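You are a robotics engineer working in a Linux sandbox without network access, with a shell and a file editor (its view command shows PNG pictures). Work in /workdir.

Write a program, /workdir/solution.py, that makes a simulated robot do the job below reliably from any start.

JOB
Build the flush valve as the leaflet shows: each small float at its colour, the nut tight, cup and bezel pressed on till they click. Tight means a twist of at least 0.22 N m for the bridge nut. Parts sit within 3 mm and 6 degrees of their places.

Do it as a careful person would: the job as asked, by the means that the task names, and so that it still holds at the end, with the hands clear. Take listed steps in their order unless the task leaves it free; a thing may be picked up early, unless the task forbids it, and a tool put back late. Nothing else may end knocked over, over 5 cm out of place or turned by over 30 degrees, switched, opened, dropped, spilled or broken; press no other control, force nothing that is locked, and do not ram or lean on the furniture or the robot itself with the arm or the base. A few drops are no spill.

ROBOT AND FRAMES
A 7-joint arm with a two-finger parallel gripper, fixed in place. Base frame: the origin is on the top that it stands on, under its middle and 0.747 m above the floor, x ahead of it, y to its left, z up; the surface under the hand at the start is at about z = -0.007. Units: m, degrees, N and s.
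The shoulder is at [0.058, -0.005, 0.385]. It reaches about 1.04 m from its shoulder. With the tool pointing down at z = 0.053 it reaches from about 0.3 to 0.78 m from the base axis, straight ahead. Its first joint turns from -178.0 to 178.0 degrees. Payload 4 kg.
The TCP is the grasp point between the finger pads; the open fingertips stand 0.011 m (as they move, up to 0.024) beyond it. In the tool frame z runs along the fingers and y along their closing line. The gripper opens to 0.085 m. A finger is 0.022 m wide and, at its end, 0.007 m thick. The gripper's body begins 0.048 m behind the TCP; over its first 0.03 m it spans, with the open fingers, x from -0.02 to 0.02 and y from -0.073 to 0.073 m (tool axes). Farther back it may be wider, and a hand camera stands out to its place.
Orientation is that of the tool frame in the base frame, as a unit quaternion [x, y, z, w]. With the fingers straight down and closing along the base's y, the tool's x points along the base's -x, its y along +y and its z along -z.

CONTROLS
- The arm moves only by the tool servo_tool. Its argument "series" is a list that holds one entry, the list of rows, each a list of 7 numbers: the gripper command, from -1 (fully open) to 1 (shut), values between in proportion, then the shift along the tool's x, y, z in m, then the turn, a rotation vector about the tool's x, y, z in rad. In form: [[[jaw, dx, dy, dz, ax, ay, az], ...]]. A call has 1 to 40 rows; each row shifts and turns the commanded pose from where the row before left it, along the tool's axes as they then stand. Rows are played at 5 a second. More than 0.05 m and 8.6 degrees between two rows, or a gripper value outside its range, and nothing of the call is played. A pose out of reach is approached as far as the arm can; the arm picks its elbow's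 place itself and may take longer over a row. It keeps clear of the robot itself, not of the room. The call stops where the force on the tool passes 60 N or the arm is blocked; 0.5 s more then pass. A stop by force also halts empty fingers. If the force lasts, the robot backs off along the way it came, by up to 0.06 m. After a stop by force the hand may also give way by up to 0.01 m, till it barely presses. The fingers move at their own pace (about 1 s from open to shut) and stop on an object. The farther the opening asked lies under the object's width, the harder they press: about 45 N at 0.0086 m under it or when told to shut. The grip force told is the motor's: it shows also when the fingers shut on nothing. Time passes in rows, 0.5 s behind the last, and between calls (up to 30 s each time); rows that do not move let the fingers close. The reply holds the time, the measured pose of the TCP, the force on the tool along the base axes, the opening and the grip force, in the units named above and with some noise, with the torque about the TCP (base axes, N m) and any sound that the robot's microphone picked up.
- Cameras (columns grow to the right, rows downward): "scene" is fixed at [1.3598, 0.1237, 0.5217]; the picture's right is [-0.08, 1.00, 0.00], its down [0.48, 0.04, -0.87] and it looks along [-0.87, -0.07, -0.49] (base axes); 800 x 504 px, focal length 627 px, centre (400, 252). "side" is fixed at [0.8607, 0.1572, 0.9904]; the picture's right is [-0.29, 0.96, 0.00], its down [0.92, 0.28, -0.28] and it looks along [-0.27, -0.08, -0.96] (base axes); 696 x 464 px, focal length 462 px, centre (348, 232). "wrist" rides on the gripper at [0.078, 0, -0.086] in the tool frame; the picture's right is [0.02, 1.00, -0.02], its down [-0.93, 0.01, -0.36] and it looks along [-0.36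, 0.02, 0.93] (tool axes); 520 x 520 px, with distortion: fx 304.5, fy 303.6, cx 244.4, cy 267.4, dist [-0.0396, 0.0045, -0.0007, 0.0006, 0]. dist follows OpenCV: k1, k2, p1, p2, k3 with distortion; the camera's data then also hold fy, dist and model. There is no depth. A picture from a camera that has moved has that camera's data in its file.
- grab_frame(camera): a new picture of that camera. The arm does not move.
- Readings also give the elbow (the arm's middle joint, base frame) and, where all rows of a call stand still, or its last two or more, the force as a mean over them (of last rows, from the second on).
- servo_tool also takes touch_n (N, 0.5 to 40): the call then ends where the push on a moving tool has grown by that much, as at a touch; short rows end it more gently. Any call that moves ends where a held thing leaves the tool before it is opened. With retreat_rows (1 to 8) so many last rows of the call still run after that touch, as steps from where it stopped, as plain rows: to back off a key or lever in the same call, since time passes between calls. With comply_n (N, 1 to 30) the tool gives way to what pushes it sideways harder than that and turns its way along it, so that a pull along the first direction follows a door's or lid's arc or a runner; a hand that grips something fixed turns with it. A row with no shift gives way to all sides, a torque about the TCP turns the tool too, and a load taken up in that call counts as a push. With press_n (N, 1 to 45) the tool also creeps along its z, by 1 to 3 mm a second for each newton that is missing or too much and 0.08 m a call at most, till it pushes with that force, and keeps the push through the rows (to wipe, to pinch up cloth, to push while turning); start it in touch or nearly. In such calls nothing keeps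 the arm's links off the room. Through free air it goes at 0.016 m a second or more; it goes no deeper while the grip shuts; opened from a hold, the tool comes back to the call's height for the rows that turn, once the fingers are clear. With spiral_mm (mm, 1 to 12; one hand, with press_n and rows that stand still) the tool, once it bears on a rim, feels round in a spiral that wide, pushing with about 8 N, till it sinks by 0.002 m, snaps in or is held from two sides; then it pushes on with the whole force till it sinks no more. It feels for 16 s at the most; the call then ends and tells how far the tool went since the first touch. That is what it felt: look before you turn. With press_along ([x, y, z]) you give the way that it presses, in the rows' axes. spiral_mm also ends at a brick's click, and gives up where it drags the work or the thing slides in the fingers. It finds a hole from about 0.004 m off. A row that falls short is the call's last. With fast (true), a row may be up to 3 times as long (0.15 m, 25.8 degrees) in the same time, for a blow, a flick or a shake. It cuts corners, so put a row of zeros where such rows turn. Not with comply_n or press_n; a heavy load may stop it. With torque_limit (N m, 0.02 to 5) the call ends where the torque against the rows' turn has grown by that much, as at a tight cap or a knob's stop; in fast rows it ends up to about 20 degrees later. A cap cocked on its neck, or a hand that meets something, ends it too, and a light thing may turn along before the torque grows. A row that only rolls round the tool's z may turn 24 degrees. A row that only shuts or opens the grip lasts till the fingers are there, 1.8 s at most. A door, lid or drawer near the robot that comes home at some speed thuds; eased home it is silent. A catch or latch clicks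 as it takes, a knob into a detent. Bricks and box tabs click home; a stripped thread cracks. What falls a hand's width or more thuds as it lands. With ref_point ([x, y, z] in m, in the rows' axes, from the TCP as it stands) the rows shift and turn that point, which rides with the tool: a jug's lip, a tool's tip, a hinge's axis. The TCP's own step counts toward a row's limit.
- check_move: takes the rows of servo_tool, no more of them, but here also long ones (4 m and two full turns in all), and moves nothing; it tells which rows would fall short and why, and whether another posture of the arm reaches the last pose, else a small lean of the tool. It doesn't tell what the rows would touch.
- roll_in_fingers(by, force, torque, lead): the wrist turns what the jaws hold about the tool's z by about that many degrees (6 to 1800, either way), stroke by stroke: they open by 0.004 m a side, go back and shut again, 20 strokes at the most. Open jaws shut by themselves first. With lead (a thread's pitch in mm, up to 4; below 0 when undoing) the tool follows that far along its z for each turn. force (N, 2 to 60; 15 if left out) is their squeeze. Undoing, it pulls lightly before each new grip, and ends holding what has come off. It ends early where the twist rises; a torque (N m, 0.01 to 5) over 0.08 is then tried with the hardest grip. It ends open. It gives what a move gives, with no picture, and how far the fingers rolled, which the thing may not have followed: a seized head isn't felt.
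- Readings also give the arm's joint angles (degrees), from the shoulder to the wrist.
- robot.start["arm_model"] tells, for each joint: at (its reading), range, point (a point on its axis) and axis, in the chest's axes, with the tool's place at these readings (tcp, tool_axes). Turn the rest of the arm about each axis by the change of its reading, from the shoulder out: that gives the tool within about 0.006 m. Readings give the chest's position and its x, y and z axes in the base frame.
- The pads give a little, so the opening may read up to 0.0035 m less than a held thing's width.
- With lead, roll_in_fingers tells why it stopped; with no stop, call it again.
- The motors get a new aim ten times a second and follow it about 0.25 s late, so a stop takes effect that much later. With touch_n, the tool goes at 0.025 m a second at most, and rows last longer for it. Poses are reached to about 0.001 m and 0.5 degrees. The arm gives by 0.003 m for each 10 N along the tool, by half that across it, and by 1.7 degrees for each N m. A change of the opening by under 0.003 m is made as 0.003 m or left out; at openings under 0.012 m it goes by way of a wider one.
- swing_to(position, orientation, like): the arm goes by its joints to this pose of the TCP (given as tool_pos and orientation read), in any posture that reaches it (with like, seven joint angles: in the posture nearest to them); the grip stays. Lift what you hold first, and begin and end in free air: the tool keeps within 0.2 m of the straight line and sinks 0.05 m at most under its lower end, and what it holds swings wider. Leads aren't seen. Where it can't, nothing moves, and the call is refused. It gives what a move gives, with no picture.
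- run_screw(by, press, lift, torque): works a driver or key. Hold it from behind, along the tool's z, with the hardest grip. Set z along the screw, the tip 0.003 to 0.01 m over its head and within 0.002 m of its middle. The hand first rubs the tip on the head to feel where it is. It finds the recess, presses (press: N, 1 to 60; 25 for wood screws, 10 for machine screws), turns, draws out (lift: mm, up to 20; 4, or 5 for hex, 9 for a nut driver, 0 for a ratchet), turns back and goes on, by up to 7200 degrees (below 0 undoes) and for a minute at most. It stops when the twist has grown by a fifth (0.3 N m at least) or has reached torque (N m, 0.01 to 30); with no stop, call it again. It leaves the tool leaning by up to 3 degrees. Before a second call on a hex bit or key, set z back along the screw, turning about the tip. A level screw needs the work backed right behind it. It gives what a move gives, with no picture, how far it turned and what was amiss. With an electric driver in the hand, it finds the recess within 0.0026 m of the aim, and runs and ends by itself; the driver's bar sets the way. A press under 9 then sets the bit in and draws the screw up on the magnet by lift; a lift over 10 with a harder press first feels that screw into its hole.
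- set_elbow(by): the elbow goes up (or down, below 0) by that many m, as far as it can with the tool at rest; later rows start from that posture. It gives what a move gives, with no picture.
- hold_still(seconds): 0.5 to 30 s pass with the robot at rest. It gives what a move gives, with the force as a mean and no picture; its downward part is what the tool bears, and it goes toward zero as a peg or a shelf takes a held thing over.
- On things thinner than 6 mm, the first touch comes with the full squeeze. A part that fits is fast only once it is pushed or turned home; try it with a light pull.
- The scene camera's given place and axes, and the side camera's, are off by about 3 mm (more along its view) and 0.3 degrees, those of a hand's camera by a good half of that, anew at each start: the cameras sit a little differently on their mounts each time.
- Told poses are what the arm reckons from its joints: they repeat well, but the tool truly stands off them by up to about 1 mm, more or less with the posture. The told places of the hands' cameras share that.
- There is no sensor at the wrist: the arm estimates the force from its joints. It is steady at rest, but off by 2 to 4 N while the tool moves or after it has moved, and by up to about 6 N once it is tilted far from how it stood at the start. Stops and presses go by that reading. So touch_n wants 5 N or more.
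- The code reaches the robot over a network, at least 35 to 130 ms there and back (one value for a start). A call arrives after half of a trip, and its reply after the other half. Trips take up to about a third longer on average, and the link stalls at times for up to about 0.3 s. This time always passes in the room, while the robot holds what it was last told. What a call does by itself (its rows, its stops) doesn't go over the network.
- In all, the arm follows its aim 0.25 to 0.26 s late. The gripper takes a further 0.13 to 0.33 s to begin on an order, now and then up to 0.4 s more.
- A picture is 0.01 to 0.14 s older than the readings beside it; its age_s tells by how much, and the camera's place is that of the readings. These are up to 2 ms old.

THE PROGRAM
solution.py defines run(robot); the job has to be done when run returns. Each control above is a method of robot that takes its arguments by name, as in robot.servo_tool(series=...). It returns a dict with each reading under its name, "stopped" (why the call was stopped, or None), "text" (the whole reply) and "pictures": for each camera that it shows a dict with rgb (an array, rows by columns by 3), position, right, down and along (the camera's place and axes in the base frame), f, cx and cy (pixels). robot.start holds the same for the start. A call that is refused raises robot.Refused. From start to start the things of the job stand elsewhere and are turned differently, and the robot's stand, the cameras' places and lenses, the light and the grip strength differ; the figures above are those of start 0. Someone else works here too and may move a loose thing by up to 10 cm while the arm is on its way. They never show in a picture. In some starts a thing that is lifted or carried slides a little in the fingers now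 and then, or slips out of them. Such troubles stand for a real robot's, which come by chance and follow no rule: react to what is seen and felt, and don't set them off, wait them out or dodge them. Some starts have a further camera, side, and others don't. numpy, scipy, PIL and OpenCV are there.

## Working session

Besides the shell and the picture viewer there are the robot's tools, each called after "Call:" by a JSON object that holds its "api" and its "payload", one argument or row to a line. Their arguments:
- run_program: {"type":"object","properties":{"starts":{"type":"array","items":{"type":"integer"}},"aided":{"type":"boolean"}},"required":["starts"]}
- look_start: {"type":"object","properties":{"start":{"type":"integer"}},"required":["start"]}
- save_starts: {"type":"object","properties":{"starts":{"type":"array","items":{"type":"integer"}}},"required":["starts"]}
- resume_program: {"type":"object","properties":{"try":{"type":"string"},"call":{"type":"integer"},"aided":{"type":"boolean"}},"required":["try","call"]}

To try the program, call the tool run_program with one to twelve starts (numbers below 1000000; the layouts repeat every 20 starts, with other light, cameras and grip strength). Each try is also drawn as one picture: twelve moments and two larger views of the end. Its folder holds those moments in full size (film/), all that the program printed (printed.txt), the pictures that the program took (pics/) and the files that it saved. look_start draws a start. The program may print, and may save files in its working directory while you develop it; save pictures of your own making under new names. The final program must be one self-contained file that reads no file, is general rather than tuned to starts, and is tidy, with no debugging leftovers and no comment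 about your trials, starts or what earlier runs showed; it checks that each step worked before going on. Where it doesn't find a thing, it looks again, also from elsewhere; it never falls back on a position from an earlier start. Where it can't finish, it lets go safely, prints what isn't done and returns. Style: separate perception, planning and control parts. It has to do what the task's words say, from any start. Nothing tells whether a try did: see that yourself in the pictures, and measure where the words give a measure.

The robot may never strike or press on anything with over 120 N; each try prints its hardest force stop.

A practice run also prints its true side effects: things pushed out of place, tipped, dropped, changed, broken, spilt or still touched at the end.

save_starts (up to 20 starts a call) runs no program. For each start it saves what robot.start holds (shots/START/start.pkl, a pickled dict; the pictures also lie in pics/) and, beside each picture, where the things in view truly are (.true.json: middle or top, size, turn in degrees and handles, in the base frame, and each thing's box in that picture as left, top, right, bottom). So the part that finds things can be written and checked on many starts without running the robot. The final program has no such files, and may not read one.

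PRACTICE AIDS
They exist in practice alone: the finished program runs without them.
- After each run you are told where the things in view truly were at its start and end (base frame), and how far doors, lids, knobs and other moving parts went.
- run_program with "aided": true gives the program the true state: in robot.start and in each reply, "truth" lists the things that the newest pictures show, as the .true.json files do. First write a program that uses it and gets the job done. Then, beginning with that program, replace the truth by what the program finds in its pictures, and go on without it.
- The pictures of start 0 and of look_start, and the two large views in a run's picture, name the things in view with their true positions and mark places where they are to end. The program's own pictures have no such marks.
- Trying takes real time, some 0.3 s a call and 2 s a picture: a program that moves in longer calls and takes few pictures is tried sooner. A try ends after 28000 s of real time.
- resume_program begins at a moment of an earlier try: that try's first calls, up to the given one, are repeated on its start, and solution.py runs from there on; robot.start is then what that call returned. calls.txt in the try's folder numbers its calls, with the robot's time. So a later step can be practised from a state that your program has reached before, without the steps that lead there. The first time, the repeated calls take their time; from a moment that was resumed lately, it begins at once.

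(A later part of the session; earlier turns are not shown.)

```bash
cd /workdir && cat dbg.py && cat b.sh && wc -l src/*.py && ls runs
```

```text
import pickle, time, traceback
np.set_printoptions(precision=2, suppress=True, linewidth=200)
_log = open('log.txt', 'w'); _n = [0]; TRUTH = {}; _tag = ['']; _pl = [None]
def D(*a): print(*a, file=_log, flush=True)
_call = Arm.call
def call(self, control, **k):
    try: r = _call(self, control, **k); _n[0] += 1
    except self.robot.Refused as e: D('  REFUSED', control, e); raise
    extra = ','.join('%s=%s' % (a, b) for a, b in k.items() if a not in ('series', 'position', 'orientation', 'like'))
    st = (r['stopped'] or '').replace('the force on the tool changed by as much as was asked', 'TOUCH')[:90]
    D('  #%d' % _n[0], control[:5], extra, 'p', (self.pos / MM).round(1), 'e', ((self.pos - self.aim_pos) / MM).round(1), 'F', self.force, 'Mz', r['moment'][2], 'w %.1f/%.0f' % (self.opening / MM, self.squeeze), st, r.get('heard') or '')
    if r.get('heard') and r['heard'] != 'snap': print('HEARD', r['heard'], _n[0])
    return r
Arm.call = call
def frame(self, camera):
    r = self.robot.grab_frame(camera=camera); _n[0] += 1
    TRUTH.update({t['name']: t for t in r.get('truth') or []})
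    who = [f.name for f in traceback.extract_stack() if f.name in ('overview', 'study_body', 'study_tray', 'search', 'follow_body', 'pick', 'close_on', 'put', 'insert', 'check_seated', 'press', 'inspect')]
    tag = (who[-1] if who else '') + ' ' + _tag[0]
    with open('pics.pkl', 'ab') as f: pickle.dump((_n[0], camera, r['pictures'][camera], self.opening, dict(TRUTH), tag, state()), f)
    D('  #%d' % _n[0], 'picture', tag, 't=%.0f' % r['time_s'])
    return r['pictures'][camera]
Arm.frame = frame
def state():
    P = _pl[0]; pl = P.place; so = lambda s: s and (s.pos, s.rot, s.scale)
    return dict(table_z=pl.table_z, scale=pl.scale, body=so(pl.body), posts=dict(pl.posts), loose={p.name: so(s) for p, s in pl.loose.items()}, fitted=[p.name for p in pl.fitted],
                trays=[(t.shape.boxes.max((0, 2))[:2], t.pos, t.rot) for t in pl.trays], leaflet=[so(o.solid) for o in pl.fixtures[1:]], mount=(P.mount.eye, P.mount.axes),
                hold=P.hold and (P.hold.part.name, so(P.hold.solid), so(P.hold.looks), P.hold.support), joints=P.arm.joints)
def wrapf(owner, name, after):
    f = owner[name] if isinstance(owner, dict) else getattr(owner, name)
    def g(*a, **k):
        pre = a[0].solid if name == 'follow' else None
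        r = f(*a, **k); after(r, *a, **({'pre': pre} if pre else {})); return r
    owner.__setitem__(name, g) if isinstance(owner, dict) else setattr(owner, name, g)
def terr(name, s):
    t = TRUTH.get(name); return '' if not t else 'TRUE d%s tilt %s' % (((np.array(t['centre']) - s.middle) / MM).round(1), t['tilt'])
G = globals()
wrapf(Pilot, '__init__', lambda r, s, robot: (_pl.__setitem__(0, s), pickle.dump(robot.start, open('start.pkl', 'wb'))))
wrapf(Pilot, 'travel', lambda r, s, R: D('travel n=%d cost %.1f tilt %.0f gap %.0f q' % (len(R), r.cost, np.degrees(np.arcsin(r.rot[2, 0])), r.gap / MM), np.degrees(s.arm.joints).round()))
wrapf(Pilot, 'change_posture', lambda r, *a: print('SWING', _n[0]))
wrapf(Fitter, 'drag_clear', lambda r, *a: print('DRAG', _n[0]))
wrapf(Scout, 'survey', lambda r, s: (D('survey scale %.3f z %.1f' % (s.place.scale, s.place.table_z / MM), s.place.posts), (len(s.place.loose), len(s.place.trays), len(s.place.fixtures)) != (13, 2, 2) and print('SURVEY', len(s.place.loose), len(s.place.trays), len(s.place.fixtures))))
wrapf(G, 'measure_body', lambda r, pl, P: D('body', len(P), (r[1].values[:3] / MM), (r[1].values[3:] / DEG), 'sup %.2f' % r[1].support))
wrapf(G, 'find_on_post', lambda r, part, P, pl: D('on post', part.name, (r[0].pos - pl.seat(part).pos) / MM, 'lean %.1f sup %.2f' % (r[0].lean / DEG, r[1].support), terr(part.name, pl.seat(part))))
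wrapf(G, 'update_parts', lambda r, pl, *a: D('parts seen', len(r), 'known', len(pl.loose), 'missing', [p.name for p in a[2] if p not in pl.loose], [(p.name, terr(p.name, s)) for p, s in r.items() if p.name in TRUTH and np.linalg.norm(TRUTH[p.name]['centre'] - s.middle) > 0.004]))
wrapf(Hold, 'follow', lambda r, h, P, pre: D('hold', r, 'sup %.2f/%.2f' % (h.fit(h.looks, P)[1], h.support), '' if pre is h.solid else 'SLID %s %.1f' % ((h.solid.middle - pre.middle) @ pre.rot / MM, turn_vector(h.solid.rot @ pre.rot.T)[1] / DEG), terr(h.part.name, h.solid.carried_by(P.hand.pos, P.hand.rot))))
wrapf(Pilot, 'feel', lambda r, s, *a: s.hold and D('felt', r, 'part at', (s.place.body.to_local(s.held().pos) / MM).round(1)))
_fit = Fitter.fit
def fit(self, part): _tag[0] = part.name; D('=====', part.name, 'cpu %.0f' % time.process_time()); _fit(self, part)
Fitter.fit = fit
_init = StepFailed.__init__
StepFailed.__init__ = lambda s, m: (D('FAILED', m), _init(s, m + ' #%d' % _n[0]))[0]
#!/bin/bash
cd /workdir; cat src/*.py "$@" > solution.py; python3 -m pyflakes solution.py 2>/dev/null; python3 -c "exec(open('solution.py').read())"; wc -l solution.py
   57 src/00_head.py
  163 src/10_shapes.py
   72 src/11_kit.py
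   36 src/12_hand.py
   56 src/14_place.py
   80 src/20_camera.py
  101 src/22_fit.py
   44 src/24_mount.py
   60 src/25_topview.py
  206 src/26_find.py
   40 src/28_hold.py
   95 src/30_kinematics.py
  146 src/32_space.py
   17 src/34_views.py
  163 src/36_grasps.py
   73 src/40_arm.py
  114 src/42_pilot.py
  106 src/44_scout.py
  228 src/46_fitter.py
 1857 total
002_start0
003_start9
004_start1
005_start20
005_start21
005_start22
005_start23
005_start24
005_start25
005_start26
005_start27
005_start28
005_start29
006_start0
006_start1
007_start1
008_start1
009_start0
009_start1
010_start10
010_start11
010_start12
010_start13
010_start14
010_start15
012_start1
012_start16
```

```bash
cd /workdir && cat src/00_head.py src/10_shapes.py src/11_kit.py src/12_hand.py src/14_place.py
```

```text
"""Builds the flush valve from its loose parts, in the leaflet's order.

The file has four parts:
  models      the shapes of the kit and of the hand
  perception  finds and measures those shapes in pictures
  planning    chooses grasps, views and arm postures that are clear of everything
  control     moves the arm and runs the steps, checking each before the next

Lengths are in metres and angles in radians, unless a name says otherwise.
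"""
import copy
from contextlib import suppress
from dataclasses import dataclass, field, replace
from functools import cached_property
from itertools import islice, product
from types import SimpleNamespace

import cv2
import numpy as np
from scipy.spatial import cKDTree
from scipy.spatial.transform import Rotation

MM = 0.001
DEG = np.pi / 180
UP = np.array([0.0, 0.0, 1.0])
FLAT = np.array([1.0, 1.0, 0.0])
PIXEL_SHIFT = 0.5


def turn(vector):
    """Rotation matrix of a rotation vector."""
    return cv2.Rodrigues(np.asarray(vector, float))[0]


def turns_about(axis, angles):
    cross = np.cross(np.eye(3), axis)
    return np.eye(3) + np.sin(angles)[:, None, None] * cross + (1 - np.cos(angles))[:, None, None] * (cross @ cross)


def turn_vector(matrix):
    return Rotation.from_matrix(matrix).as_rotvec()


def unit(vectors):
    return vectors / np.maximum(np.linalg.norm(vectors, axis=-1, keepdims=True), 1e-12)


def wrap(angle):
    return (angle + np.pi) % (2 * np.pi) - np.pi


def bearing(vector):
    return float(np.arctan2(vector[1], vector[0]))


def level_distance(a, b):
    return float(np.hypot(a[0] - b[0], a[1] - b[1]))


# ======================================================================================================
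# Models
# ======================================================================================================

class Shape:
    """A union of upright tubes and of boxes, given in millimetres at the kit's nominal size.

    tubes: (x, y, bore radius, outer radius, bottom, top) and boxes: (x0, x1, y0, y1, z0, z1); a seventh
    number rounds the top edge. circles: (x, y, z, radius) and lines: (start, end) are further edges.
    """

    def __init__(self, tubes=(), boxes=(), circles=(), lines=()):
        tubes, boxes = (np.array([(*row, 0)[:7] for row in rows], float).reshape(-1, 7) * MM for rows in (tubes, boxes))
        self.tubes, self.boxes = tubes[:, :6], boxes[:, :6].reshape(-1, 3, 2)
        rings = [(*circle, 0) for circle in np.array(circles, float).reshape(-1, 4) * MM]
        self.columns = np.array([*self.tubes, *((x, y, 0, r, z, z) for x, y, z, r, _ in rings)]).reshape(-1, 6)
        for x, y, bore, outer, bottom, top, rounding in tubes:
            rings += [(x, y, top, outer, rounding), (x, y, bottom, outer, 0)]
            rings += [(x, y, z, bore, 0) for z in (top, bottom) if bore > 0]
        self.rings = [ring for ring in rings if rings.count(ring) == 1]
        self.lines = [(start, end, 0) for start, end in np.array(lines, float).reshape(-1, 2, 3) * MM]
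        for x0, x1, y0, y1, z0, z1, rounding in boxes:
            corners = [(x0, y0), (x1, y0), (x1, y1), (x0, y1)]
            for a, b in zip(corners, corners[1:] + corners[:1]):
                self.lines += [(np.array([*a, z1]), np.array([*b, z1]), rounding),
                               (np.array([*a, z0]), np.array([*b, z0]), 0)]
        self.height = max([*self.columns[:, 5], *self.boxes[:, 2, 1]], default=0.0)
        self.radius = max([*self.tubes[:, 3], *np.hypot(self.boxes[:, 0, 1], self.boxes[:, 1, 1])], default=0.0)
        spans = [*self.boxes, *([(x - r, x + r), (y - r, y + r), (bottom, top)] for x, y, _, r, bottom, top in self.columns)]
        self.corners = np.array([corner for span in spans for corner in product(*span)])

    def outline(self, eye):
        """Points on the edges that show from `eye`, their tangents and the number of the edge of each."""
        edges = []
        for x, y, z, r, rounding in self.rings:
            angles = np.linspace(0, 2 * np.pi, int(np.clip(r / MM * 5, 20, 72)), endpoint=False)
            cos, sin, zero = np.cos(angles), np.sin(angles), 0 * angles
            edges.append((np.stack([x + r * cos, y + r * sin, z + zero], 1), np.stack([-sin, cos, zero], 1), rounding))
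        lines = list(self.lines)
        for x, y, _, r, bottom, top in self.tubes:
            away = level_distance(eye, (x, y))
            for side in (-1, 1) if away > 1.2 * r else ():
                angle = bearing(eye[:2] - (x, y)) + side * np.arccos(r / away)
                foot = np.array([x + r * np.cos(angle), y + r * np.sin(angle), 0])
                lines.append((foot + bottom * UP, foot + top * UP, 0))
        for start, end, rounding in lines:
            count = int(np.clip(np.linalg.norm(end - start) / (1.5 * MM), 3, 36))
            share = (np.arange(count)[:, None] + 1) / (count + 1)
            edges.append((start + share * (end - start), np.tile(unit(end - start), (count, 1)), rounding))
        points, tangents = np.vstack([edge[0] for edge in edges]), np.vstack([edge[1] for edge in edges])
        numbers = np.repeat(np.arange(len(edges)), [len(edge[0]) for edge in edges])
        rounding = np.array([edge[2] for edge in edges])[numbers]
        seen = ~self.hides(points, eye, -0.15 * MM) & ~self.hides(points + unit(eye - points) * MM, eye, -0.01 * MM)
        # A rounded edge shows only on the far side, where the line of sight grazes it.
        outward, grazed = np.cross(tangents, UP), unit(np.cross(tangents, eye - points))
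        seen &= (rounding == 0) | (grazed[:, 2] > 0)
        points = points + rounding[:, None] * (grazed - outward - UP)
        return points[seen], tangents[seen], numbers[seen]

    def core(self):
        """Points within the material; wherever they show in a picture, it has the shape's colour."""
        angles = np.linspace(0, 2 * np.pi, 16, endpoint=False)
        ring = np.c_[np.cos(angles), np.sin(angles), 0 * angles]
        return np.vstack([(x, y, top - MM) + ring * (bore + outer) / 2 for x, y, bore, outer, _, top in self.tubes]
                         + [box[:, 1] * (0.8 * ring + UP) for box in self.boxes])

    def hides(self, points, eye, grow):
        """Whether the shape, grown by a margin, lies between each point and the eye."""
        rays = eye - points
        rays = np.where(np.abs(rays) < 1e-9, 1e-9, rays)
        hidden = np.zeros(len(points), bool)
        for x, y, bore, outer, bottom, top in self.tubes:
            spans = (np.array([bottom - grow, top + grow]) - points[:, 2:]) / rays[:, 2:]
            first, last = np.maximum(spans.min(1), 0), np.minimum(spans.max(1), 1)
            start, slope = points[:, :2] - (x, y), rays[:, :2]
            nearest = np.clip(-(start * slope).sum(1) / (slope * slope).sum(1), first, last)
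            near, a, b = (np.linalg.norm(start + slope * t[:, None], axis=1) for t in (nearest, first, last))
            hidden |= (first < last) & (near < outer + grow) & ((np.maximum(a, b) > bore - grow) | (bore == 0))
        for box in self.boxes:
            spans = (box + (-grow, grow) - points[:, :, None]) / rays[:, :, None]
            hidden |= np.maximum(spans.min(2).max(1), 0) < np.minimum(spans.max(2).min(1), 1)
        return hidden

    def distance(self, points):
        """Distance of points from the shape with its bores filled; below zero inside."""
        px, py, pz = along = np.ascontiguousarray(points.T)
        overs = [np.array([np.sqrt((px - x) ** 2 + (py - y) ** 2) - outer, np.maximum(bottom - pz, pz - top)])
                 for x, y, _, outer, bottom, top in self.columns]
        overs += [np.maximum(box[:, :1] - along, along - box[:, 1:]) for box in self.boxes]
        return np.min([np.sqrt((np.maximum(over, 0) ** 2).sum(0)) + np.minimum(over.max(0), 0) for over in overs], 0)


@dataclass
class Solid:
    """A shape at a place: `pos` is the middle of its underside."""
    shape: Shape
    pos: np.ndarray
    rot: np.ndarray = field(default_factory=lambda: np.eye(3))
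    scale: float = 1.0

    def to_base(self, local):
        return self.pos + self.scale * np.asarray(local) @ self.rot.T

    def to_local(self, points):
        return (points - self.pos) @ self.rot / self.scale

    def hides(self, points, eye):
        return self.shape.hides(self.to_local(points), self.to_local(eye), 1.2 * MM)

    def distance(self, points):
        return self.scale * self.shape.distance(self.to_local(points))

    def bounds(self, margin):
        corners = self.to_base(self.shape.corners)
        return corners.min(0) - margin, corners.max(0) + margin

    def moved(self, shift=(0, 0, 0), spin=(0, 0, 0), about=None, growth=0.0):
        about = self.pos if about is None else about
        rot = turn(spin)
        return Solid(self.shape, about + shift + rot @ (self.pos - about), rot @ self.rot, self.scale + growth)

    def carried_by(self, pos, rot):
        """This solid, given in a frame at (pos, rot), in the base frame."""
        return Solid(self.shape, pos + rot @ self.pos, rot @ self.rot, self.scale)

    def seen_from(self, pos, rot):
        """This solid in the frame at (pos, rot)."""
        return Solid(self.shape, rot.T @ (self.pos - pos), rot.T @ self.rot, self.scale)

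    @property
    def height(self):
        return self.scale * self.shape.height

    @property
    def radius(self):
        return self.scale * self.shape.radius

    @property
    def axis(self):
        return self.rot[:, 2]

    @property
    def middle(self):
        return self.pos + self.axis * self.height / 2

    @property
    def top(self):
        return self.pos + self.axis * self.height

    @property
    def lean(self):
        """The angle between the axis and the vertical."""
        return float(np.arccos(np.clip(self.axis[2], -1, 1)))

    @property
    def highest(self):
        return self.middle[2] + abs(self.axis[2]) * self.height / 2 + np.sin(self.lean) * self.radius

    @property
    def yaw(self):
        return bearing(self.rot[:, 0])


@dataclass(eq=False)
class Part:
    """A part of the kit. Its sizes are millimetres at the kit's nominal size.

    post: what it goes onto, the tube or the rod at a colour mark. entry and seat: the height of its underside
    over the body's where it first meets the valve, and where it ends. width and grip_height: how wide it is
    where the pads take it, and how far down on it they reach. best_tilt: the hand's tilt that suits it best.
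    """
    name: str
    shape: Shape
    colour: tuple
    post: str
    entry: float
    seat: float
    width: float
    grip_height: float
    best_tilt: float = 30 * DEG
    fastening: str = "loose"

    @property
    def is_round(self):
        return not len(self.shape.boxes)

    @property
    def fits_either_way_up(self):
        return len(self.shape.tubes) < 2


def turned(*tubes, **further):
    return Shape(tubes=[(0, 0, *tube) for tube in tubes], **further)


ROD_OFFSET, ROD_TOP, SHOULDER_TOP, THREAD_TOP, NECK_TOP, CUP_TOP, RING_TOP = 50, 140, 122, 137, 168, 186, 199
BODY = Shape(
    tubes=[(0, 0, 0, 31, 15.3, 31), (0, 0, 0, 12.9, 31, SHOULDER_TOP, 0.01), (0, 0, 0, 10.05, SHOULDER_TOP, 165, 0.01),
           (-ROD_OFFSET, 0, 0, 2.9, 32.3, 135, 0.01), (ROD_OFFSET, 0, 0, 2.9, 32.3, 135, 0.01)],
    boxes=[(-78.2, 78.2, -58.3, 58.3, 0, 15.3, 5), (-61.5, 61.5, -11.5, 11.5, 15.3, 32.3, 2.5)],
    circles=[(0, 0, 167.9, 8.7), (-ROD_OFFSET, 0, 139.4, 1.9), (ROD_OFFSET, 0, 139.4, 1.9)])
PLATE, PLATE_COLOUR = Shape(boxes=[(-78, 78, -58, 58, 0, 12)]), (88, 118, 148)
BRIDGE = Shape(boxes=[(-62, 62, -19, 19, 0, 9)], circles=[(0, 0, 9, 10.7), (-50, 0, 9, 3.7), (50, 0, 9, 3.7)])
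PARTS = [
    Part("valve seal", turned((13.9, 27.8, 0, 3.4), (13.9, 17.6, 3.4, 12.5)), (150, 66, 54), "tube", NECK_TOP, 32, 36, 7),
    Part("valve piston", turned((13.7, 27, 0, 4.7), (13.7, 21.8, 4.7, 25.6)), (140, 153, 156), "tube", NECK_TOP, 45, 44, 8),
    Part("main float", turned((13.7, 25.8, 0, 39.4)), (68, 120, 190), "tube", NECK_TOP, 71, 52, 16),
    Part("short float stop", turned((3.5, 8, 0, 19.2)), (210, 210, 192), "orange", ROD_TOP, 32, 16, 5),
    Part("long float stop", turned((3.5, 8, 0, 45.6)), (210, 210, 192), "green", ROD_TOP, 32, 16, 20),
    Part("full flush float", turned((3.5, 14.9, 0, 27.4)), (212, 133, 60), "orange", ROD_TOP, 52, 30, 8),
    Part("half flush float", turned((3.5, 14.9, 0, 27.4)), (84, 153, 98), "green", ROD_TOP, 78, 30, 8),
    Part("valve bridge", BRIDGE, (230, 236, 237), "tube", NECK_TOP, SHOULDER_TOP, 38, 2.5, 0),
    Part("bridge nut", turned((10.5, 20, 0, 13.2)), (228, 211, 83), "tube", NECK_TOP, 131, 40, 3, 0, "screwed"),
    Part("button cup", turned((0, 21.2, 0, 15.3), (21.15, 24.05, 15.3, 29)), (192, 197, 193), "tube", NECK_TOP, 156.5, 48, 13,
         fastening="pressed"),
    Part("ring button", turned((9.55, 20.1, 0, 25)), (88, 93, 86), "tube", CUP_TOP, 173, 40.4, 15),
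    Part("centre button", turned((0, 8.7, 0, 34)), (65, 153, 154), "tube", RING_TOP, 173, 17.5, 21),
    Part("button bezel", turned((24.5, 28, 0, 13), (21.3, 27.8, 13, 14.9)), (215, 195, 100), "tube", RING_TOP, 176, 57, 3,
         fastening="pressed"),
]
SEAL, CUP, RING_BUTTON, CENTRE_BUTTON, BEZEL = PARTS[0], *PARTS[-4:]
# The parts that go into or over another part rather than onto the body.
GUIDES = {RING_BUTTON: CUP, CENTRE_BUTTON: RING_BUTTON, BEZEL: CUP}
LEAFLET = Shape(boxes=[(-210, 210, 0, 297, -1, 0), (-190, 190, 0, 210, -140, 0)])
LEAFLET_SLOPE = 62 * DEG
ROBOT_STAND = Shape(boxes=[(-130, 130, -130, 210, 0, 100)], tubes=[(60, 0, 0, 50, 100, 430), (-30, 160, 0, 32, 100, 900)])
TRAY_FLOOR, TRAY_RIM, TRAY_HALF_SIZES = 3.8 * MM, 12 * MM, ((0.09, 0.122), (0.122, 0.16))


def tray_rim(half_width, half_length):
    """The four walls of a tray."""
    x, y, top = half_width / MM, half_length / MM, TRAY_RIM / MM
    return Shape(boxes=[(-x, x, -y, 5 - y, 0, top), (-x, x, y - 5, y, 0, top), (-x, 5 - x, -y, y, 0, top), (x - 5, x, -y, y, 0, top)])


FULL_OPENING = 85 * MM
PAD_HALF_WIDTH = 11 * MM
# The palm, the box behind it, the camera on its bracket and the wrist's sensor bar (mm, tool frame).
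PALM_BOX = (-20, 20, -24, 24, -78, -48)
HAND_BOXES = [PALM_BOX, (-21, 21, -43, 43, -100, -62), (-54, -28, -26, 26, -119, -81),
              (36, 70, -10, 10, -124, -98), (62, 101, -18, 18, -116, -79), (30, 80, -48, 48, -163, -137)]


def tip_reach(opening):
    """How far the fingertips stand beyond the TCP; they swing forward on their links as they close."""
    return float(np.sqrt(57.15 ** 2 - (opening / MM / 2 - 5) ** 2) - 32.2) * MM


def finger_boxes(opening):
    """The pads with their links, in millimetres in the tool frame."""
    half, tip = opening / MM / 2, tip_reach(opening) / MM
    boxes = []
    finger = [(11.3, half, half + 7.5, tip - 37.5, tip), (7.5, half + 6, half + 14, tip - 40, tip - 7),
              (19.5, half + 1, half + 14, tip - 60, tip - 37), (13.5, half + 12, half + 31, tip - 60, tip - 42),
              (19.5, 20, max(half + 32, 64), -90, tip - 58)]
    for width, inner, outer, back, front in finger:
        boxes += [(-width, width, inner, outer, back, front), (-width, width, -outer, -inner, back, front)]
    return boxes


def pad_outline(opening):
    """The edges of the fully opened pads as the hand's camera sees them."""
    lines = []
    for side in (-1, 1):
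        face, strip_in, strip_out = (side * (opening / MM / 2 + depth) for depth in (0, 1.28, 6.34))
        lines += [((11, strip_in, -26), (11, strip_in, 6)), ((11, strip_out, -26), (11, strip_out, 6)),
                  ((11, strip_in, -26.5), (11, strip_out, -26.5)), ((10.5, face, 8.1), (10.5, strip_out, 8.1)),
                  ((-7, face, 11.3), (7, face, 11.3)), ((-11.3, face, -25), (-11.3, face, 6))]
    return Shape(lines=lines)


@dataclass
class Obstacle:
    solid: Solid
    margin: float


class Workplace:
    """What is known of the things on the table."""

    def __init__(self):
        self.table_z, self.scale = -7 * MM, 1.0
        self.body, self.posts = None, {"tube": 0}
        self.loose, self.last_seen, self.fitted = {}, {}, []
        self.trays, self.fixtures = [], [Obstacle(Solid(ROBOT_STAND, np.zeros(3)), 0.02)]

    def measure_by(self, body):
        """Takes the kit's size and the table's height from the valve's body."""
        self.body, self.scale, self.table_z = body, body.scale, body.pos[2]

    def with_body(self, body):
        place = copy.copy(self)
        place.body = body
        return place

    def ground(self, point):
        """The height of what lies under a point: a tray's floor or the table."""
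        in_tray = any((np.abs(tray.to_local(point)) < tray.shape.boxes.max((0, 2)))[:2].all() for tray in self.trays)
        return self.table_z + TRAY_FLOOR * in_tray

    def seat(self, part, height=None):
        """The part on its post, at its seat or at another height."""
        spot = np.array([self.posts[part.post], 0, part.seat if height is None else height]) * MM
        return Solid(part.shape, self.body.to_base(spot), self.body.rot, self.scale)

    def is_on_valve(self, solid):
        return self.body.distance(solid.middle[None])[0] < 0.02 and solid.middle[2] > self.table_z + 0.03

    def valve(self):
        return ([self.body] if self.body else []) + [self.seat(part) for part in self.fitted]

    def valve_top(self):
        return max(solid.top[2] for solid in self.valve())

    def valve_range(self):
        """The room in which the valve stands even if someone has pushed it aside."""
        if self.body is None:
            return []
        top = self.valve_top() - self.body.pos[2]
        return [Obstacle(Solid(turned((0, 170, 0, ROD_TOP * self.scale), (0, 130, 0, top / MM)), self.body.pos), 0.0)]

    def obstacles(self, without=None, valve_margin=8 * MM):
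        return (self.fixtures + [Obstacle(tray, 0.5 * MM) for tray in self.trays]
                + [Obstacle(solid, valve_margin) for solid in self.valve()]
                + [Obstacle(solid, 3 * MM) for part, solid in self.loose.items() if part is not without])
```

```bash
cd /workdir && cat src/40_arm.py src/42_pilot.py src/44_scout.py
```

```text
# ======================================================================================================
# Control
# ======================================================================================================

class StepFailed(Exception):
    """A step did not work out."""


class Arm:
    """The robot's controls in the base frame. `pos` and `rot` are measured, `aim_pos` and `aim_rot` commanded."""

    MAX_ROWS = 40

    def __init__(self, robot):
        self.robot, self.jaw = robot, -1.0
        self.read(robot.start)
        self.aim_pos, self.aim_rot = self.pos, self.rot

    def read(self, reply):
        self.reply = reply
        self.pos, self.rot = np.array(reply["tool_pos"], float), Rotation.from_quat(reply["orientation"]).as_matrix()
        self.joints, self.force = np.radians(reply["joint angles"]), np.array(reply["force"], float)
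        self.opening, self.squeeze = reply["gripper_width"], reply["finger_force"]

    def call(self, control, **arguments):
        """Runs a control. Where the tool ends away from its aim, the next move starts from where it is."""
        self.read(getattr(self.robot, control)(**arguments))
        if self.reply["stopped"] or np.linalg.norm(self.pos - self.aim_pos) > 1.6 * MM:
            self.aim_pos = self.pos
        if np.linalg.norm(turn_vector(self.rot.T @ self.aim_rot)) > 0.8 * DEG:
            self.aim_rot = self.rot
        return self.reply

    def play(self, rows, **options):
        return self.call("servo_tool", series=[[[self.jaw, *map(float, row)] for row in rows]], **options)

    def follow(self, spots, rots, rest=1, **options):
        """Takes the tool through poses, one a row. Returns whether it went without being stopped."""
        for first in range(0, len(spots), self.MAX_ROWS - rest):
            rows = []
            for pos, rot in islice(zip(spots, rots), first, first + self.MAX_ROWS - rest):
                rows.append([*((pos - self.aim_pos) @ self.aim_rot), *turn_vector(self.aim_rot.T @ rot)])
                self.aim_pos, self.aim_rot = pos, rot
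            if self.play(rows + [[0] * 6] * rest, **options)["stopped"]:
                return False
        return True

    def move(self, pos, rot=None, step=TRAVEL_STEP, **options):
        """Moves the tool in a straight line, `step` a row."""
        spin = np.zeros(3) if rot is None else turn_vector(self.aim_rot.T @ rot)
        count = 1 + int(max(np.linalg.norm(pos - self.aim_pos) / step, np.linalg.norm(spin) / TRAVEL_TURN))
        rots = [self.aim_rot @ turn(spin * (k + 1) / count) for k in range(count)]
        return self.follow(np.linspace(self.aim_pos, pos, count + 1)[1:], rots, **options)

    def grip(self, opening):
        self.jaw = float(np.clip(1 - 2 * opening / FULL_OPENING, -1, 1))
        self.play([[0] * 6])

    def swing(self, pos, rot, joints):
        """Goes to a pose by the joints. Returns whether it got there."""
        try:
            self.call("swing_to", position=pos.tolist(), orientation=Rotation.from_matrix(rot).as_quat().tolist(),
                      like=np.degrees(joints).tolist())
        except self.robot.Refused:
            return False
        if not self.reply["stopped"]:
            self.aim_pos, self.aim_rot = pos, rot
        return not self.reply["stopped"]

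    def frame(self, camera):
        return self.robot.grab_frame(camera=camera)["pictures"][camera]


class PartLost(StepFailed):
    """The part is no longer between the fingers."""


class Pilot:
    """Takes the hand, with its camera and whatever it holds, safely about the workplace."""

    CLEAR_HEIGHT = 0.4

    def __init__(self, robot):
        self.arm, self.place, self.hold = Arm(robot), Workplace(), None
        self.space = Space(Kinematics(robot.start), self.place)
        self.mount = CameraMount(robot.start["pictures"]["wrist"], self.arm.pos, self.arm.rot)
        self.mount.refine(robot.start["pictures"]["wrist"], self.arm.opening)

    def held(self):
        return self.hold.solid.carried_by(self.arm.pos, self.arm.rot)

    def lose(self):
        self.place.last_seen[self.hold.part], self.hold = self.held().middle, None
        self.arm.call("hold_still", seconds=2)
        raise PartLost("it slipped out of the fingers")

    def look(self):
        """A picture from the hand's camera. A held part is checked in it."""
        data = self.arm.frame("wrist")
        if self.arm.opening > FULL_OPENING - 0.6 * MM and self.place.body is None:
            self.mount.refine(data, self.arm.opening)
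        picture = self.mount.picture(data, self.arm.opening)
        if self.hold:
            if not self.hold.follow(picture):
                self.lose()
            picture.held = self.hold.solid.carried_by(picture.hand.pos, picture.hand.rot)
        return picture

    def check_grip(self):
        if self.hold and ("left the tool" in (self.arm.reply["stopped"] or "")
                          or self.arm.opening < jaw_opening(self.hold.part, self.place.scale) - 6 * MM):
            self.lose()

    def feel(self, pos, step, force=7):
        """Moves until something is touched. Returns whether the way was free."""
        free = self.arm.move(pos, step=step, touch_n=force)
        self.check_grip()
        return free

    def move(self, pos, rot=None, step=TRAVEL_STEP):
        self.expect_free(self.arm.move(pos, rot, step))

    def expect_free(self, free):
        self.check_grip()
        if not free:
            raise StepFailed(f"the arm was stopped ({self.arm.reply['stopped']})")

    def rise_to(self, z, step=TRAVEL_STEP):
        if z > self.arm.aim_pos[2]:
            self.move(self.arm.aim_pos * FLAT + UP * z, step=step)

    def settle(self, pos, rot):
        """Brings the tool exactly over a place; the joints stick a little, so that takes a few nudges."""
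        self.move(pos + MM * UP, rot, 0.01)
        misses = []
        for nudge in range(8):
            misses.append(self.arm.pos - self.arm.aim_pos)
            if level_distance(self.arm.pos, pos) < 0.25 * MM:
                return
            self.move(pos - FLAT * np.sum(misses, 0) / (len(misses) + 1) + UP * (nudge % 2) * 0.8 * MM, rot)

    def travel(self, reaches):
        """Goes to the start of the best of the reaches that the arm can get to, and returns that one."""
        if not reaches:
            raise StepFailed("there is no room for the hand")
        balls = hand_balls(self.arm.opening, self.hold and self.hold.solid)
        reach = self.space.route(self.arm, reaches, balls)
        if reach is None:
            self.change_posture(reaches, balls)
            reach = self.space.route(self.arm, reaches, balls)
        if reach is None:
            raise StepFailed("the arm has no way there")
        self.expect_free(self.arm.follow(*reach.way))
        return reach

    def change_posture(self, reaches, balls):
        """High over the table, swings the arm into a posture from which one of the reaches can be had."""
        self.go_clear()
        for pos, rot, joints in self.space.postures_over(reaches, self.CLEAR_HEIGHT, balls):
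            if self.arm.swing(pos, rot, joints):
                break
        self.check_grip()

    def go_clear(self):
        """Takes the hand high over the table."""
        spot = Space.EASY_RADIUS * unit(self.arm.pos * FLAT) + UP * self.CLEAR_HEIGHT
        headings = heading_of(self.arm.rot) + np.array([0, 30, -30, 60, -60]) * DEG
        reaches = [Reach(spot[None], tool_frame(heading, 10 * DEG)) for heading in headings]
        reach = self.space.route(self.arm, reaches, hand_balls(self.arm.opening, self.hold and self.hold.solid))
        if reach is None:
            self.rise_to(self.CLEAR_HEIGHT)
        else:
            self.expect_free(self.arm.follow(*reach.way))

    def view(self, eye, points):
        """A picture of the points from `eye` or, where the camera can't be there, from higher up and nearer in."""
        easy = Space.EASY_RADIUS * unit(eye * FLAT) + UP * max(eye[2], 0.5)
        for share in (0.0, 0.2, 0.5, 1.0):
            reaches = plan_views(self.space, self.mount, eye + share * (easy - eye), np.atleast_2d(points))
            if len(reaches) > 2:
                break
        self.travel(reaches)
        if self.hold is None and self.arm.jaw > -1:
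            self.arm.grip(FULL_OPENING)
        return self.look()


class Scout:
    """Looks for the things of the job and keeps the workplace up to date."""

    def __init__(self, pilot):
        self.pilot, self.place = pilot, pilot.place

    def unfitted(self):
        held = self.pilot.hold and self.pilot.hold.part
        return [part for part in PARTS if part not in self.place.fitted and part is not held]

    def survey(self):
        """Finds the body, the leaflet, the trays and the parts."""
        pilot, place = self.pilot, self.place
        pilot.rise_to(pilot.CLEAR_HEIGHT)
        side = 1 if pilot.arm.pos[1] > 0 else -1
        pictures = [self.overview(side * angle) for angle in (36 * DEG, 0, -36 * DEG)]
        body = find_body(pictures, place, REACH_AREA)
        for angle in (-side * 70 * DEG, side * 70 * DEG):
            if body is None or abs(angle - bearing(body.pos)) < 58 * DEG:
                pictures.append(self.overview(angle))
        for chosen in (pictures, *([picture] for picture in reversed(pictures))):
            body = body or find_body(chosen, place, REACH_AREA)
        if body is None:
            raise StepFailed("the valve body is nowhere to be seen")
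        place.measure_by(body)
        leaflet = find_leaflet(pictures + [Picture(pilot.arm.frame("scene"))], place.table_z)
        if leaflet is not None:
            place.fixtures.append(Obstacle(leaflet, 0.02))
        self.study_body()
        for tray, score in find_trays(TopView(pictures, REACH_AREA, place.table_z + TRAY_RIM, 6 * MM), half_turn(4), 5):
            taken = any(level_distance(tray.pos, other.pos) < 0.2 for other in place.trays)
            if score > 0.45 and not taken and len(place.loose) < len(PARTS):
                self.study_tray(tray)

    def overview(self, angle):
        outward = np.array([np.cos(angle), np.sin(angle), 0])
        return self.pilot.view(0.48 * outward + 0.57 * UP, 0.58 * outward)

    def study_body(self):
        """Measures the body from both of its long sides and reads its colour marks."""
        place = self.place
        outline = np.array([(x, y, z) for x in (-0.08, 0.08) for y, z in ((-0.06, 0), (0.06, 0), (0, 0.17))])
        for along, aside, height in ((0, 0.12, 0.33), (0, 0.13, 0.32), (0.04, 0.15, 0.3), (-0.04, 0.16, 0.3)):
            pictures, before = [], place.body
            for side in (1, -1):
                pictures.append(self.pilot.view(place.body.to_base((along, side * aside, height)), place.body.to_base(outline)))
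                self.follow_body(pictures[-1])
            if level_distance(before.pos, place.body.pos) > 8 * MM:
                continue
            body, fit = refine(place.body, pictures, across=3 * MM, height=3 * MM, growth=0.02, reaches=WIDE_REACHES)
            redder = max((read_marks(body, picture) for picture in pictures), key=abs)
            if fit.support > 0.55 and abs(redder) > 0.1:
                place.measure_by(body)
                place.posts.update(orange=np.sign(redder) * ROD_OFFSET, green=-np.sign(redder) * ROD_OFFSET)
                return
        raise StepFailed("the colour marks on the valve body can't be made out")

    def follow_body(self, picture):
        """Returns whether the picture shows the body where it was; if not, finds where it is now."""
        place, before = self.place, self.place.body
        body, fit = measure_body(place, [picture])
        if fit.support < FOUND:
            body = find_body([picture], place, around(before.pos, 0.25))
        for offset in ((0, 0, 0.42), (-0.1, 0.1, 0.45), (-0.1, -0.1, 0.55)):
            body = body or find_body([self.pilot.view(before.pos + offset, before.pos)], place, around(before.pos, 0.35))
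        if body is None:
            raise StepFailed("the valve body is no longer to be seen")
        stayed = level_distance(body.pos, before.pos) < 4 * MM and abs(wrap(body.yaw - before.yaw)) < 4 * DEG
        if not stayed:
            place.body = replace(body, pos=body.pos * FLAT + before.pos * UP)
        return stayed and np.linalg.norm(picture.hand.pos - self.pilot.arm.pos) < 5 * MM

    def view_twice(self, spot, apart):
        """Two pictures of the table round a spot."""
        patch = spot * FLAT + grid(0.15, 0.1)
        return [self.pilot.view(spot * FLAT + side * apart / 2 + 0.29 * UP, patch) for side in (1, -1)]

    def study_tray(self, guess):
        place, area = self.place, around(guess.pos, 0.23)
        pictures = self.view_twice(guess.pos, 0.12 * guess.rot[:, 1])
        yaws = guess.yaw + np.arange(-4, 4.5) * DEG
        (tray, score), = find_trays(TopView(pictures, area, place.table_z + TRAY_RIM, 2 * MM), yaws, 1)
        if score > 0.55:
            place.trays.append(tray)
        update_parts(place, pictures, area, PARTS)

    def look_round(self, spot, reach):
        """A picture from where the hand is, in which the parts round a spot are checked."""
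        picture = self.pilot.look()
        update_parts(self.place, [picture], around(spot, reach), self.unfitted())
        return picture

    def search(self, part):
        """Looks for a missing part: where it was, on the trays, and then ever farther round the table."""
        place = self.place
        start = place.last_seen.get(part, place.body.pos)
        table = [spot for spot in place.body.pos + grid(0.5, 0.25) if 0.25 < np.hypot(*spot[:2]) < 0.95]
        spots = sorted([start] + [tray.pos for tray in place.trays] + table, key=lambda spot: level_distance(spot, start))
        for spot in spots:
            pictures = self.view_twice(spot, 0.1 * unit(np.cross(UP, spot)))
            update_parts(place, pictures, around(spot, 0.22), self.unfitted(), fallen=[part])
            if part in place.loose:
                return
        raise StepFailed("it is nowhere to be seen")
```

```bash
cd /workdir && cat src/46_fitter.py src/28_hold.py
```

```text
class Fitter:
    """Takes the parts and fits them to the valve."""

    ATTEMPTS = 10
    NUT_TORQUE = 0.3
    # Where a part is tried next (mm off its aim) each time that it meets an edge instead of going on.
    PROBES = [(0, 0, 0)] * 3 + [(radius * np.cos(angle), radius * np.sin(angle), 0)
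                                for radius in (0.6, 1.2) for angle in np.array([0, 180, 60, 240, 120, 300]) * DEG]

    def __init__(self, pilot, scout):
        self.pilot, self.scout, self.arm, self.place, self.space = pilot, scout, pilot.arm, pilot.place, pilot.space
        self.taken_from, self.failed_grasps = None, []

    def fit(self, part):
        """Fits one part. After a mishap it goes on from whatever state that left the part in."""
        self.failed_grasps = []
        for attempt in range(1, self.ATTEMPTS + 1):
            try:
                if part not in self.place.fitted:
                    if self.pilot.hold is None:
                        self.pick(part)
                    self.put(part)
                if part.fastening == "pressed":
                    self.press(part)
                return
            except StepFailed as failure:
                if attempt == self.ATTEMPTS:
                    raise
                print(f"{part.name}: {failure}; trying again")

    def pick(self, part):
        pilot, place, arm = self.pilot, self.place, self.arm
        if part not in place.loose:
            self.scout.search(part)
        picks = plan_picks(self.space, part, self.failed_grasps)
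        if not picks:
            self.drag_clear(part)
            picks = plan_picks(self.space, part, self.failed_grasps)
        reach = pilot.travel(picks)
        arm.grip(jaw_opening(part, place.scale, reach.gap))
        solid, pictures = place.loose[part], []
        low = reach.path[-1] + UP * (solid.highest + 0.03 - reach.path[-1][2])
        for spot, distance in ((None, 0.14), (low, 0.09)):
            if spot is not None:
                pilot.move(spot)
            pictures.append(self.scout.look_round(solid.middle, distance))
            if part not in place.loose or level_distance(place.loose[part].middle, solid.middle) > 5 * MM:
                raise StepFailed("it is no longer where it was")
            if not pick_is_clear(self.space, part, reach):
                raise StepFailed("something is in the way of the fingers")
        solid, _ = refine(place.loose[part], pictures, place.valve())
        pos, rot = nearest_tool_pose(part, reach.grasp, solid, reach.rot)
        (pilot.settle if reach.gap < PICK_GAP else pilot.move)(pos * FLAT + low * UP, rot)
        self.failed_grasps.append(rot)
        if not pilot.feel(pos, 4 * MM, 9):
            pilot.rise_to(low[2])
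            raise StepFailed("the fingers met something")
        self.close_on(part, solid)
        self.failed_grasps.pop()
        if not place.is_on_valve(solid):
            self.taken_from = solid
        pilot.rise_to(max(pos[2] + HOVER, place.valve_top() + 0.05 if place.is_on_valve(solid) else 0), 0.015)

    def drag_clear(self, part):
        pilot, solid = self.pilot, self.place.loose[part]
        above, hooked, end = pilot.travel(plan_drags(self.space, part)).path
        self.arm.grip(0)
        if pilot.feel(hooked, 5 * MM) and pilot.feel(end, 2 * MM):
            self.place.loose[part] = solid.moved(end - hooked)
        pilot.rise_to(above[2])

    def close_on(self, part, solid):
        pilot, arm, width = self.pilot, self.arm, jaw_opening(part, self.place.scale)
        arm.grip(width - (2 if part is SEAL else 7) * MM)
        picture = pilot.look()
        closing = picture.hand.rot[:, 1]
        solid, fit = refine(solid.moved(closing * ((picture.hand.pos - solid.middle) @ closing)), [picture], across=MM, height=0.0)
        if not -5.5 * MM < arm.opening - width < 3 * MM or fit.support - colour_doubt(solid, part.colour, [picture]) < 0.2:
            arm.grip(jaw_opening(part, self.place.scale, PICK_GAP))
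            pilot.rise_to(arm.pos[2] + HOVER)
            raise StepFailed("the fingers did not close on it")
        pilot.hold = Hold(part, solid, picture)
        del self.place.loose[part]

    def put(self, part):
        pilot, place, arm = self.pilot, self.place, self.arm
        placings = plan_placings(self.space, part, pilot.hold.solid)
        if not placings:
            self.set_down()
            raise StepFailed("it sat badly in the fingers")
        reach, pictures = pilot.travel(placings), []
        for spot in reach.path[:2]:
            pilot.move(spot)
            pictures.append(pilot.look())
            if not self.scout.follow_body(pictures[-1]):
                raise StepFailed("the valve is no longer where it was")
        try:
            if not self.insert(part, pictures, reach.grasp.carried_by(reach.path[-1], reach.rot).pos[2]):
                pilot.rise_to(reach.path[0][2])
                self.set_down()
                raise StepFailed("it would not go on")
        except PartLost:
            if part.fastening == "screwed":
                pilot.rise_to(reach.path[0][2])
                raise
        pilot.hold = None
        arm.grip(jaw_opening(part, place.scale, RELEASE_GAP))
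        if part.fastening == "screwed":
            self.tighten()
        pilot.rise_to(reach.path[1][2], 0.015)
        self.check_seated(part, reach)

    def aim(self, part, pictures):
        """The tool's pose that would have the held part at its seat, by the pictures of its post."""
        place = self.place
        body, _ = measure_body(place, pictures)
        place.body = replace(body, pos=body.pos * FLAT + place.body.pos * UP)
        seat = place.with_body(body).seat(part)
        if part in GUIDES:
            others = [place.seat(other) for other in place.fitted if other is not GUIDES[part]]
            guide, fit = refine(place.with_body(body).seat(GUIDES[part]), pictures, others, across=MM)
            if fit.support > STILL_THERE:
                seat = seat.moved((guide.pos - seat.pos) * FLAT)
        return seat

    def insert(self, part, pictures, lowest):
        """Lowers the held part along its post until its underside is at `lowest`. Returns whether it went on."""
        pilot, place, arm = self.pilot, self.place, self.arm
        edge = entry = place.seat(part, part.entry).pos[2]
        bears = lowest < place.seat(part).pos[2] + 0.5 * MM
        if part.fastening == "screwed":
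            lowest = place.seat(part, THREAD_TOP).pos[2]

        def tool_at(seat, z, offset=0):
            return nearest_tool_pose(part, pilot.hold.solid, seat.moved(offset + UP * (z - seat.pos[2])), arm.aim_rot)

        pos, rot = tool_at(self.aim(part, pictures), edge + 5 * MM)
        pilot.move(pos * FLAT + arm.aim_pos * UP, rot)
        pilot.move(pos, step=0.01)
        for count, probe in enumerate(self.PROBES):
            seat = self.aim(part, pictures + [pilot.look()])
            pilot.settle(*tool_at(seat, edge + 1.5 * MM, np.array(probe) * MM))
            foot = arm.aim_pos - UP * pilot.hold.solid.carried_by(arm.aim_pos, arm.aim_rot).pos[2]
            if pilot.feel(foot + UP * (edge - 3 * MM), 0.8 * MM, 6):
                pilot.feel(foot + UP * (lowest - 3 * MM * bears), 3 * MM)
            edge = pilot.held().pos[2]
            slides_home = part.fastening == "loose" and edge < entry - 12 * MM and (part is SEAL or count > 3)
            if edge < lowest + 3 * MM or slides_home:
                return True
            pilot.rise_to(arm.pos[2] + 3 * MM)
        return False

    def check_seated(self, part, reach):
        """Looks at the part on its post from two places, and from two more if need be."""
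        pilot, place = self.pilot, self.place
        self.arm.grip(FULL_OPENING)
        pictures, seat = [], place.seat(part)
        for spot in reach.path[1::-1]:
            pilot.move(spot)
            pictures.append(pilot.look())
        self.scout.follow_body(pictures[-1])
        solid, fit = find_on_post(part, pictures, place)
        if fit.support < STILL_THERE or not is_seated(solid, seat):
            seat = place.seat(part)
            pictures = [pilot.view(seat.top * FLAT + UP * (place.valve_top() + 0.15) + side * 0.09 * seat.rot[:, 1], seat.top)
                        for side in (1, -1)]
            solid, fit = find_on_post(part, pictures, place)
        if fit.support - colour_doubt(solid, part.colour, pictures) < 0.3:
            place.last_seen[part] = seat.middle
            raise StepFailed("it is not on its post")
        if not is_seated(solid, seat):
            place.loose[part] = solid
            raise StepFailed("it is stuck above its seat")
        place.fitted.append(part)

    def tighten(self):
        for _ in range(6):
            reply = self.arm.call("roll_in_fingers", by=720, force=20, torque=self.NUT_TORQUE, lead=1.5)
            if "torque asked for" in (reply["stopped"] or ""):
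                return
        raise StepFailed("it does not get tight")

    def press(self, part):
        """Presses on the part's rim with both fingertips, harder and harder, until it clicks."""
        pilot, arm = self.pilot, self.arm
        opening, reaches = plan_presses(self.space, part)
        arm.grip(opening)
        reach = pilot.travel(reaches)
        pilot.feel(reach.path[-1] - 4 * MM * UP, 2 * MM)
        for force in (15, 25, 35, 45):
            if arm.play([[0] * 6] * 10, press_n=force).get("heard") == "snap":
                break
        else:
            pilot.rise_to(reach.path[0][2])
            raise StepFailed("it did not click")
        pilot.rise_to(reach.path[0][2])

    def set_down(self):
        """Stands the held part on a free spot near where it was taken from."""
        pilot, part = self.pilot, self.pilot.hold.part
        reach = pilot.travel(plan_set_downs(self.space, part, pilot.hold.solid, self.taken_from))
        pilot.move(reach.path[-2])
        pilot.feel(reach.path[-1] - 3 * MM * UP, 2 * MM)
        self.place.loose[part], pilot.hold = pilot.held(), None
        self.arm.grip(jaw_opening(part, self.place.scale, PICK_GAP))
        pilot.rise_to(reach.path[0][2], 0.015)


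def run(robot):
    pilot = Pilot(robot)
    scout = Scout(pilot)
    fitter = Fitter(pilot, scout)
    to_do = list(PARTS)
    try:
        scout.survey()
        while to_do:
            fitter.fit(to_do[0])
            to_do.pop(0)
        print("The flush valve is built.")
    except (StepFailed, robot.Refused) as failure:
        print(f"Stopped: {failure}. Not done: {', '.join(part.name for part in to_do)}.")
    with suppress(StepFailed, robot.Refused):
        if pilot.hold:
            fitter.set_down()
    with suppress(StepFailed, robot.Refused):
        pilot.go_clear()


class Hold:
    """A part between the pads. `solid` is its place in the tool frame, kept up to date if it slides.

    A fit in the hand alone is a little off, so `looks` keeps such a fit and only a change of it counts.
    """

    def __init__(self, part, solid, picture):
        self.part, self.solid = part, solid.seen_from(picture.hand.pos, picture.hand.rot)
        self.looks, self.support = self.fit(self.solid, picture)

    @staticmethod
    def fit(guess, picture, freedom=1.0):
        """The guess slid and swung between the pads to where the picture shows it, and its support."""
        def slid(values):
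            return guess.moved(values[:3], (0, values[3], 0), guess.middle)

        fit = fit_edges(lambda values, _: slid(values).carried_by(picture.hand.pos, picture.hand.rot),
                        np.array([MM, 0.1 * MM, MM, 0.7 * DEG]) * freedom, [picture])
        return slid(fit.values), fit.support

    def follow(self, picture):
        """Follows the part if it has slid. Returns whether it is still in the hand."""
        hand = picture.hand
        looks, support = self.fit(self.looks, picture)
        for swing in np.arange(-30, 31, 5) * DEG if support < 0.85 * self.support else ():
            guess = self.looks.moved(spin=(0, swing, 0), about=self.looks.middle).carried_by(hand.pos, hand.rot)
            guess = best_shift(guess, [picture], grid(14 * MM, 0.8 * MM, hand.rot[:, 0], hand.rot[:, 2]))
            other, other_support = self.fit(guess.seen_from(hand.pos, hand.rot), picture, 3.0)
            if other_support - 0.1 - abs(swing) / 5 > support:
                looks, support = other, other_support - 0.1 - abs(swing) / 5
        before, now = (solid.carried_by(hand.pos, hand.rot) for solid in (self.looks, looks))
        if support - colour_doubt(now, self.part.colour, [picture]) < 0.25 * self.support:
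            return False
        rim = before.shape.outline(before.to_local(picture.eye))[0]
        if np.linalg.norm(picture.project(now.to_base(rim)) - picture.project(before.to_base(rim)), axis=1).mean() > 1.0:
            swing = turn_vector(looks.rot @ self.looks.rot.T)
            self.solid, self.looks = self.solid.moved(looks.middle - self.looks.middle, swing, self.solid.middle), looks
        return True
```

```bash
cd /workdir && sed -i "s/'t=%.0f' % r\['time_s'\]/'t=%.0f' % self.reply['time_s']/" dbg.py && ./b.sh dbg.py
```

```text
1910 solution.py
```

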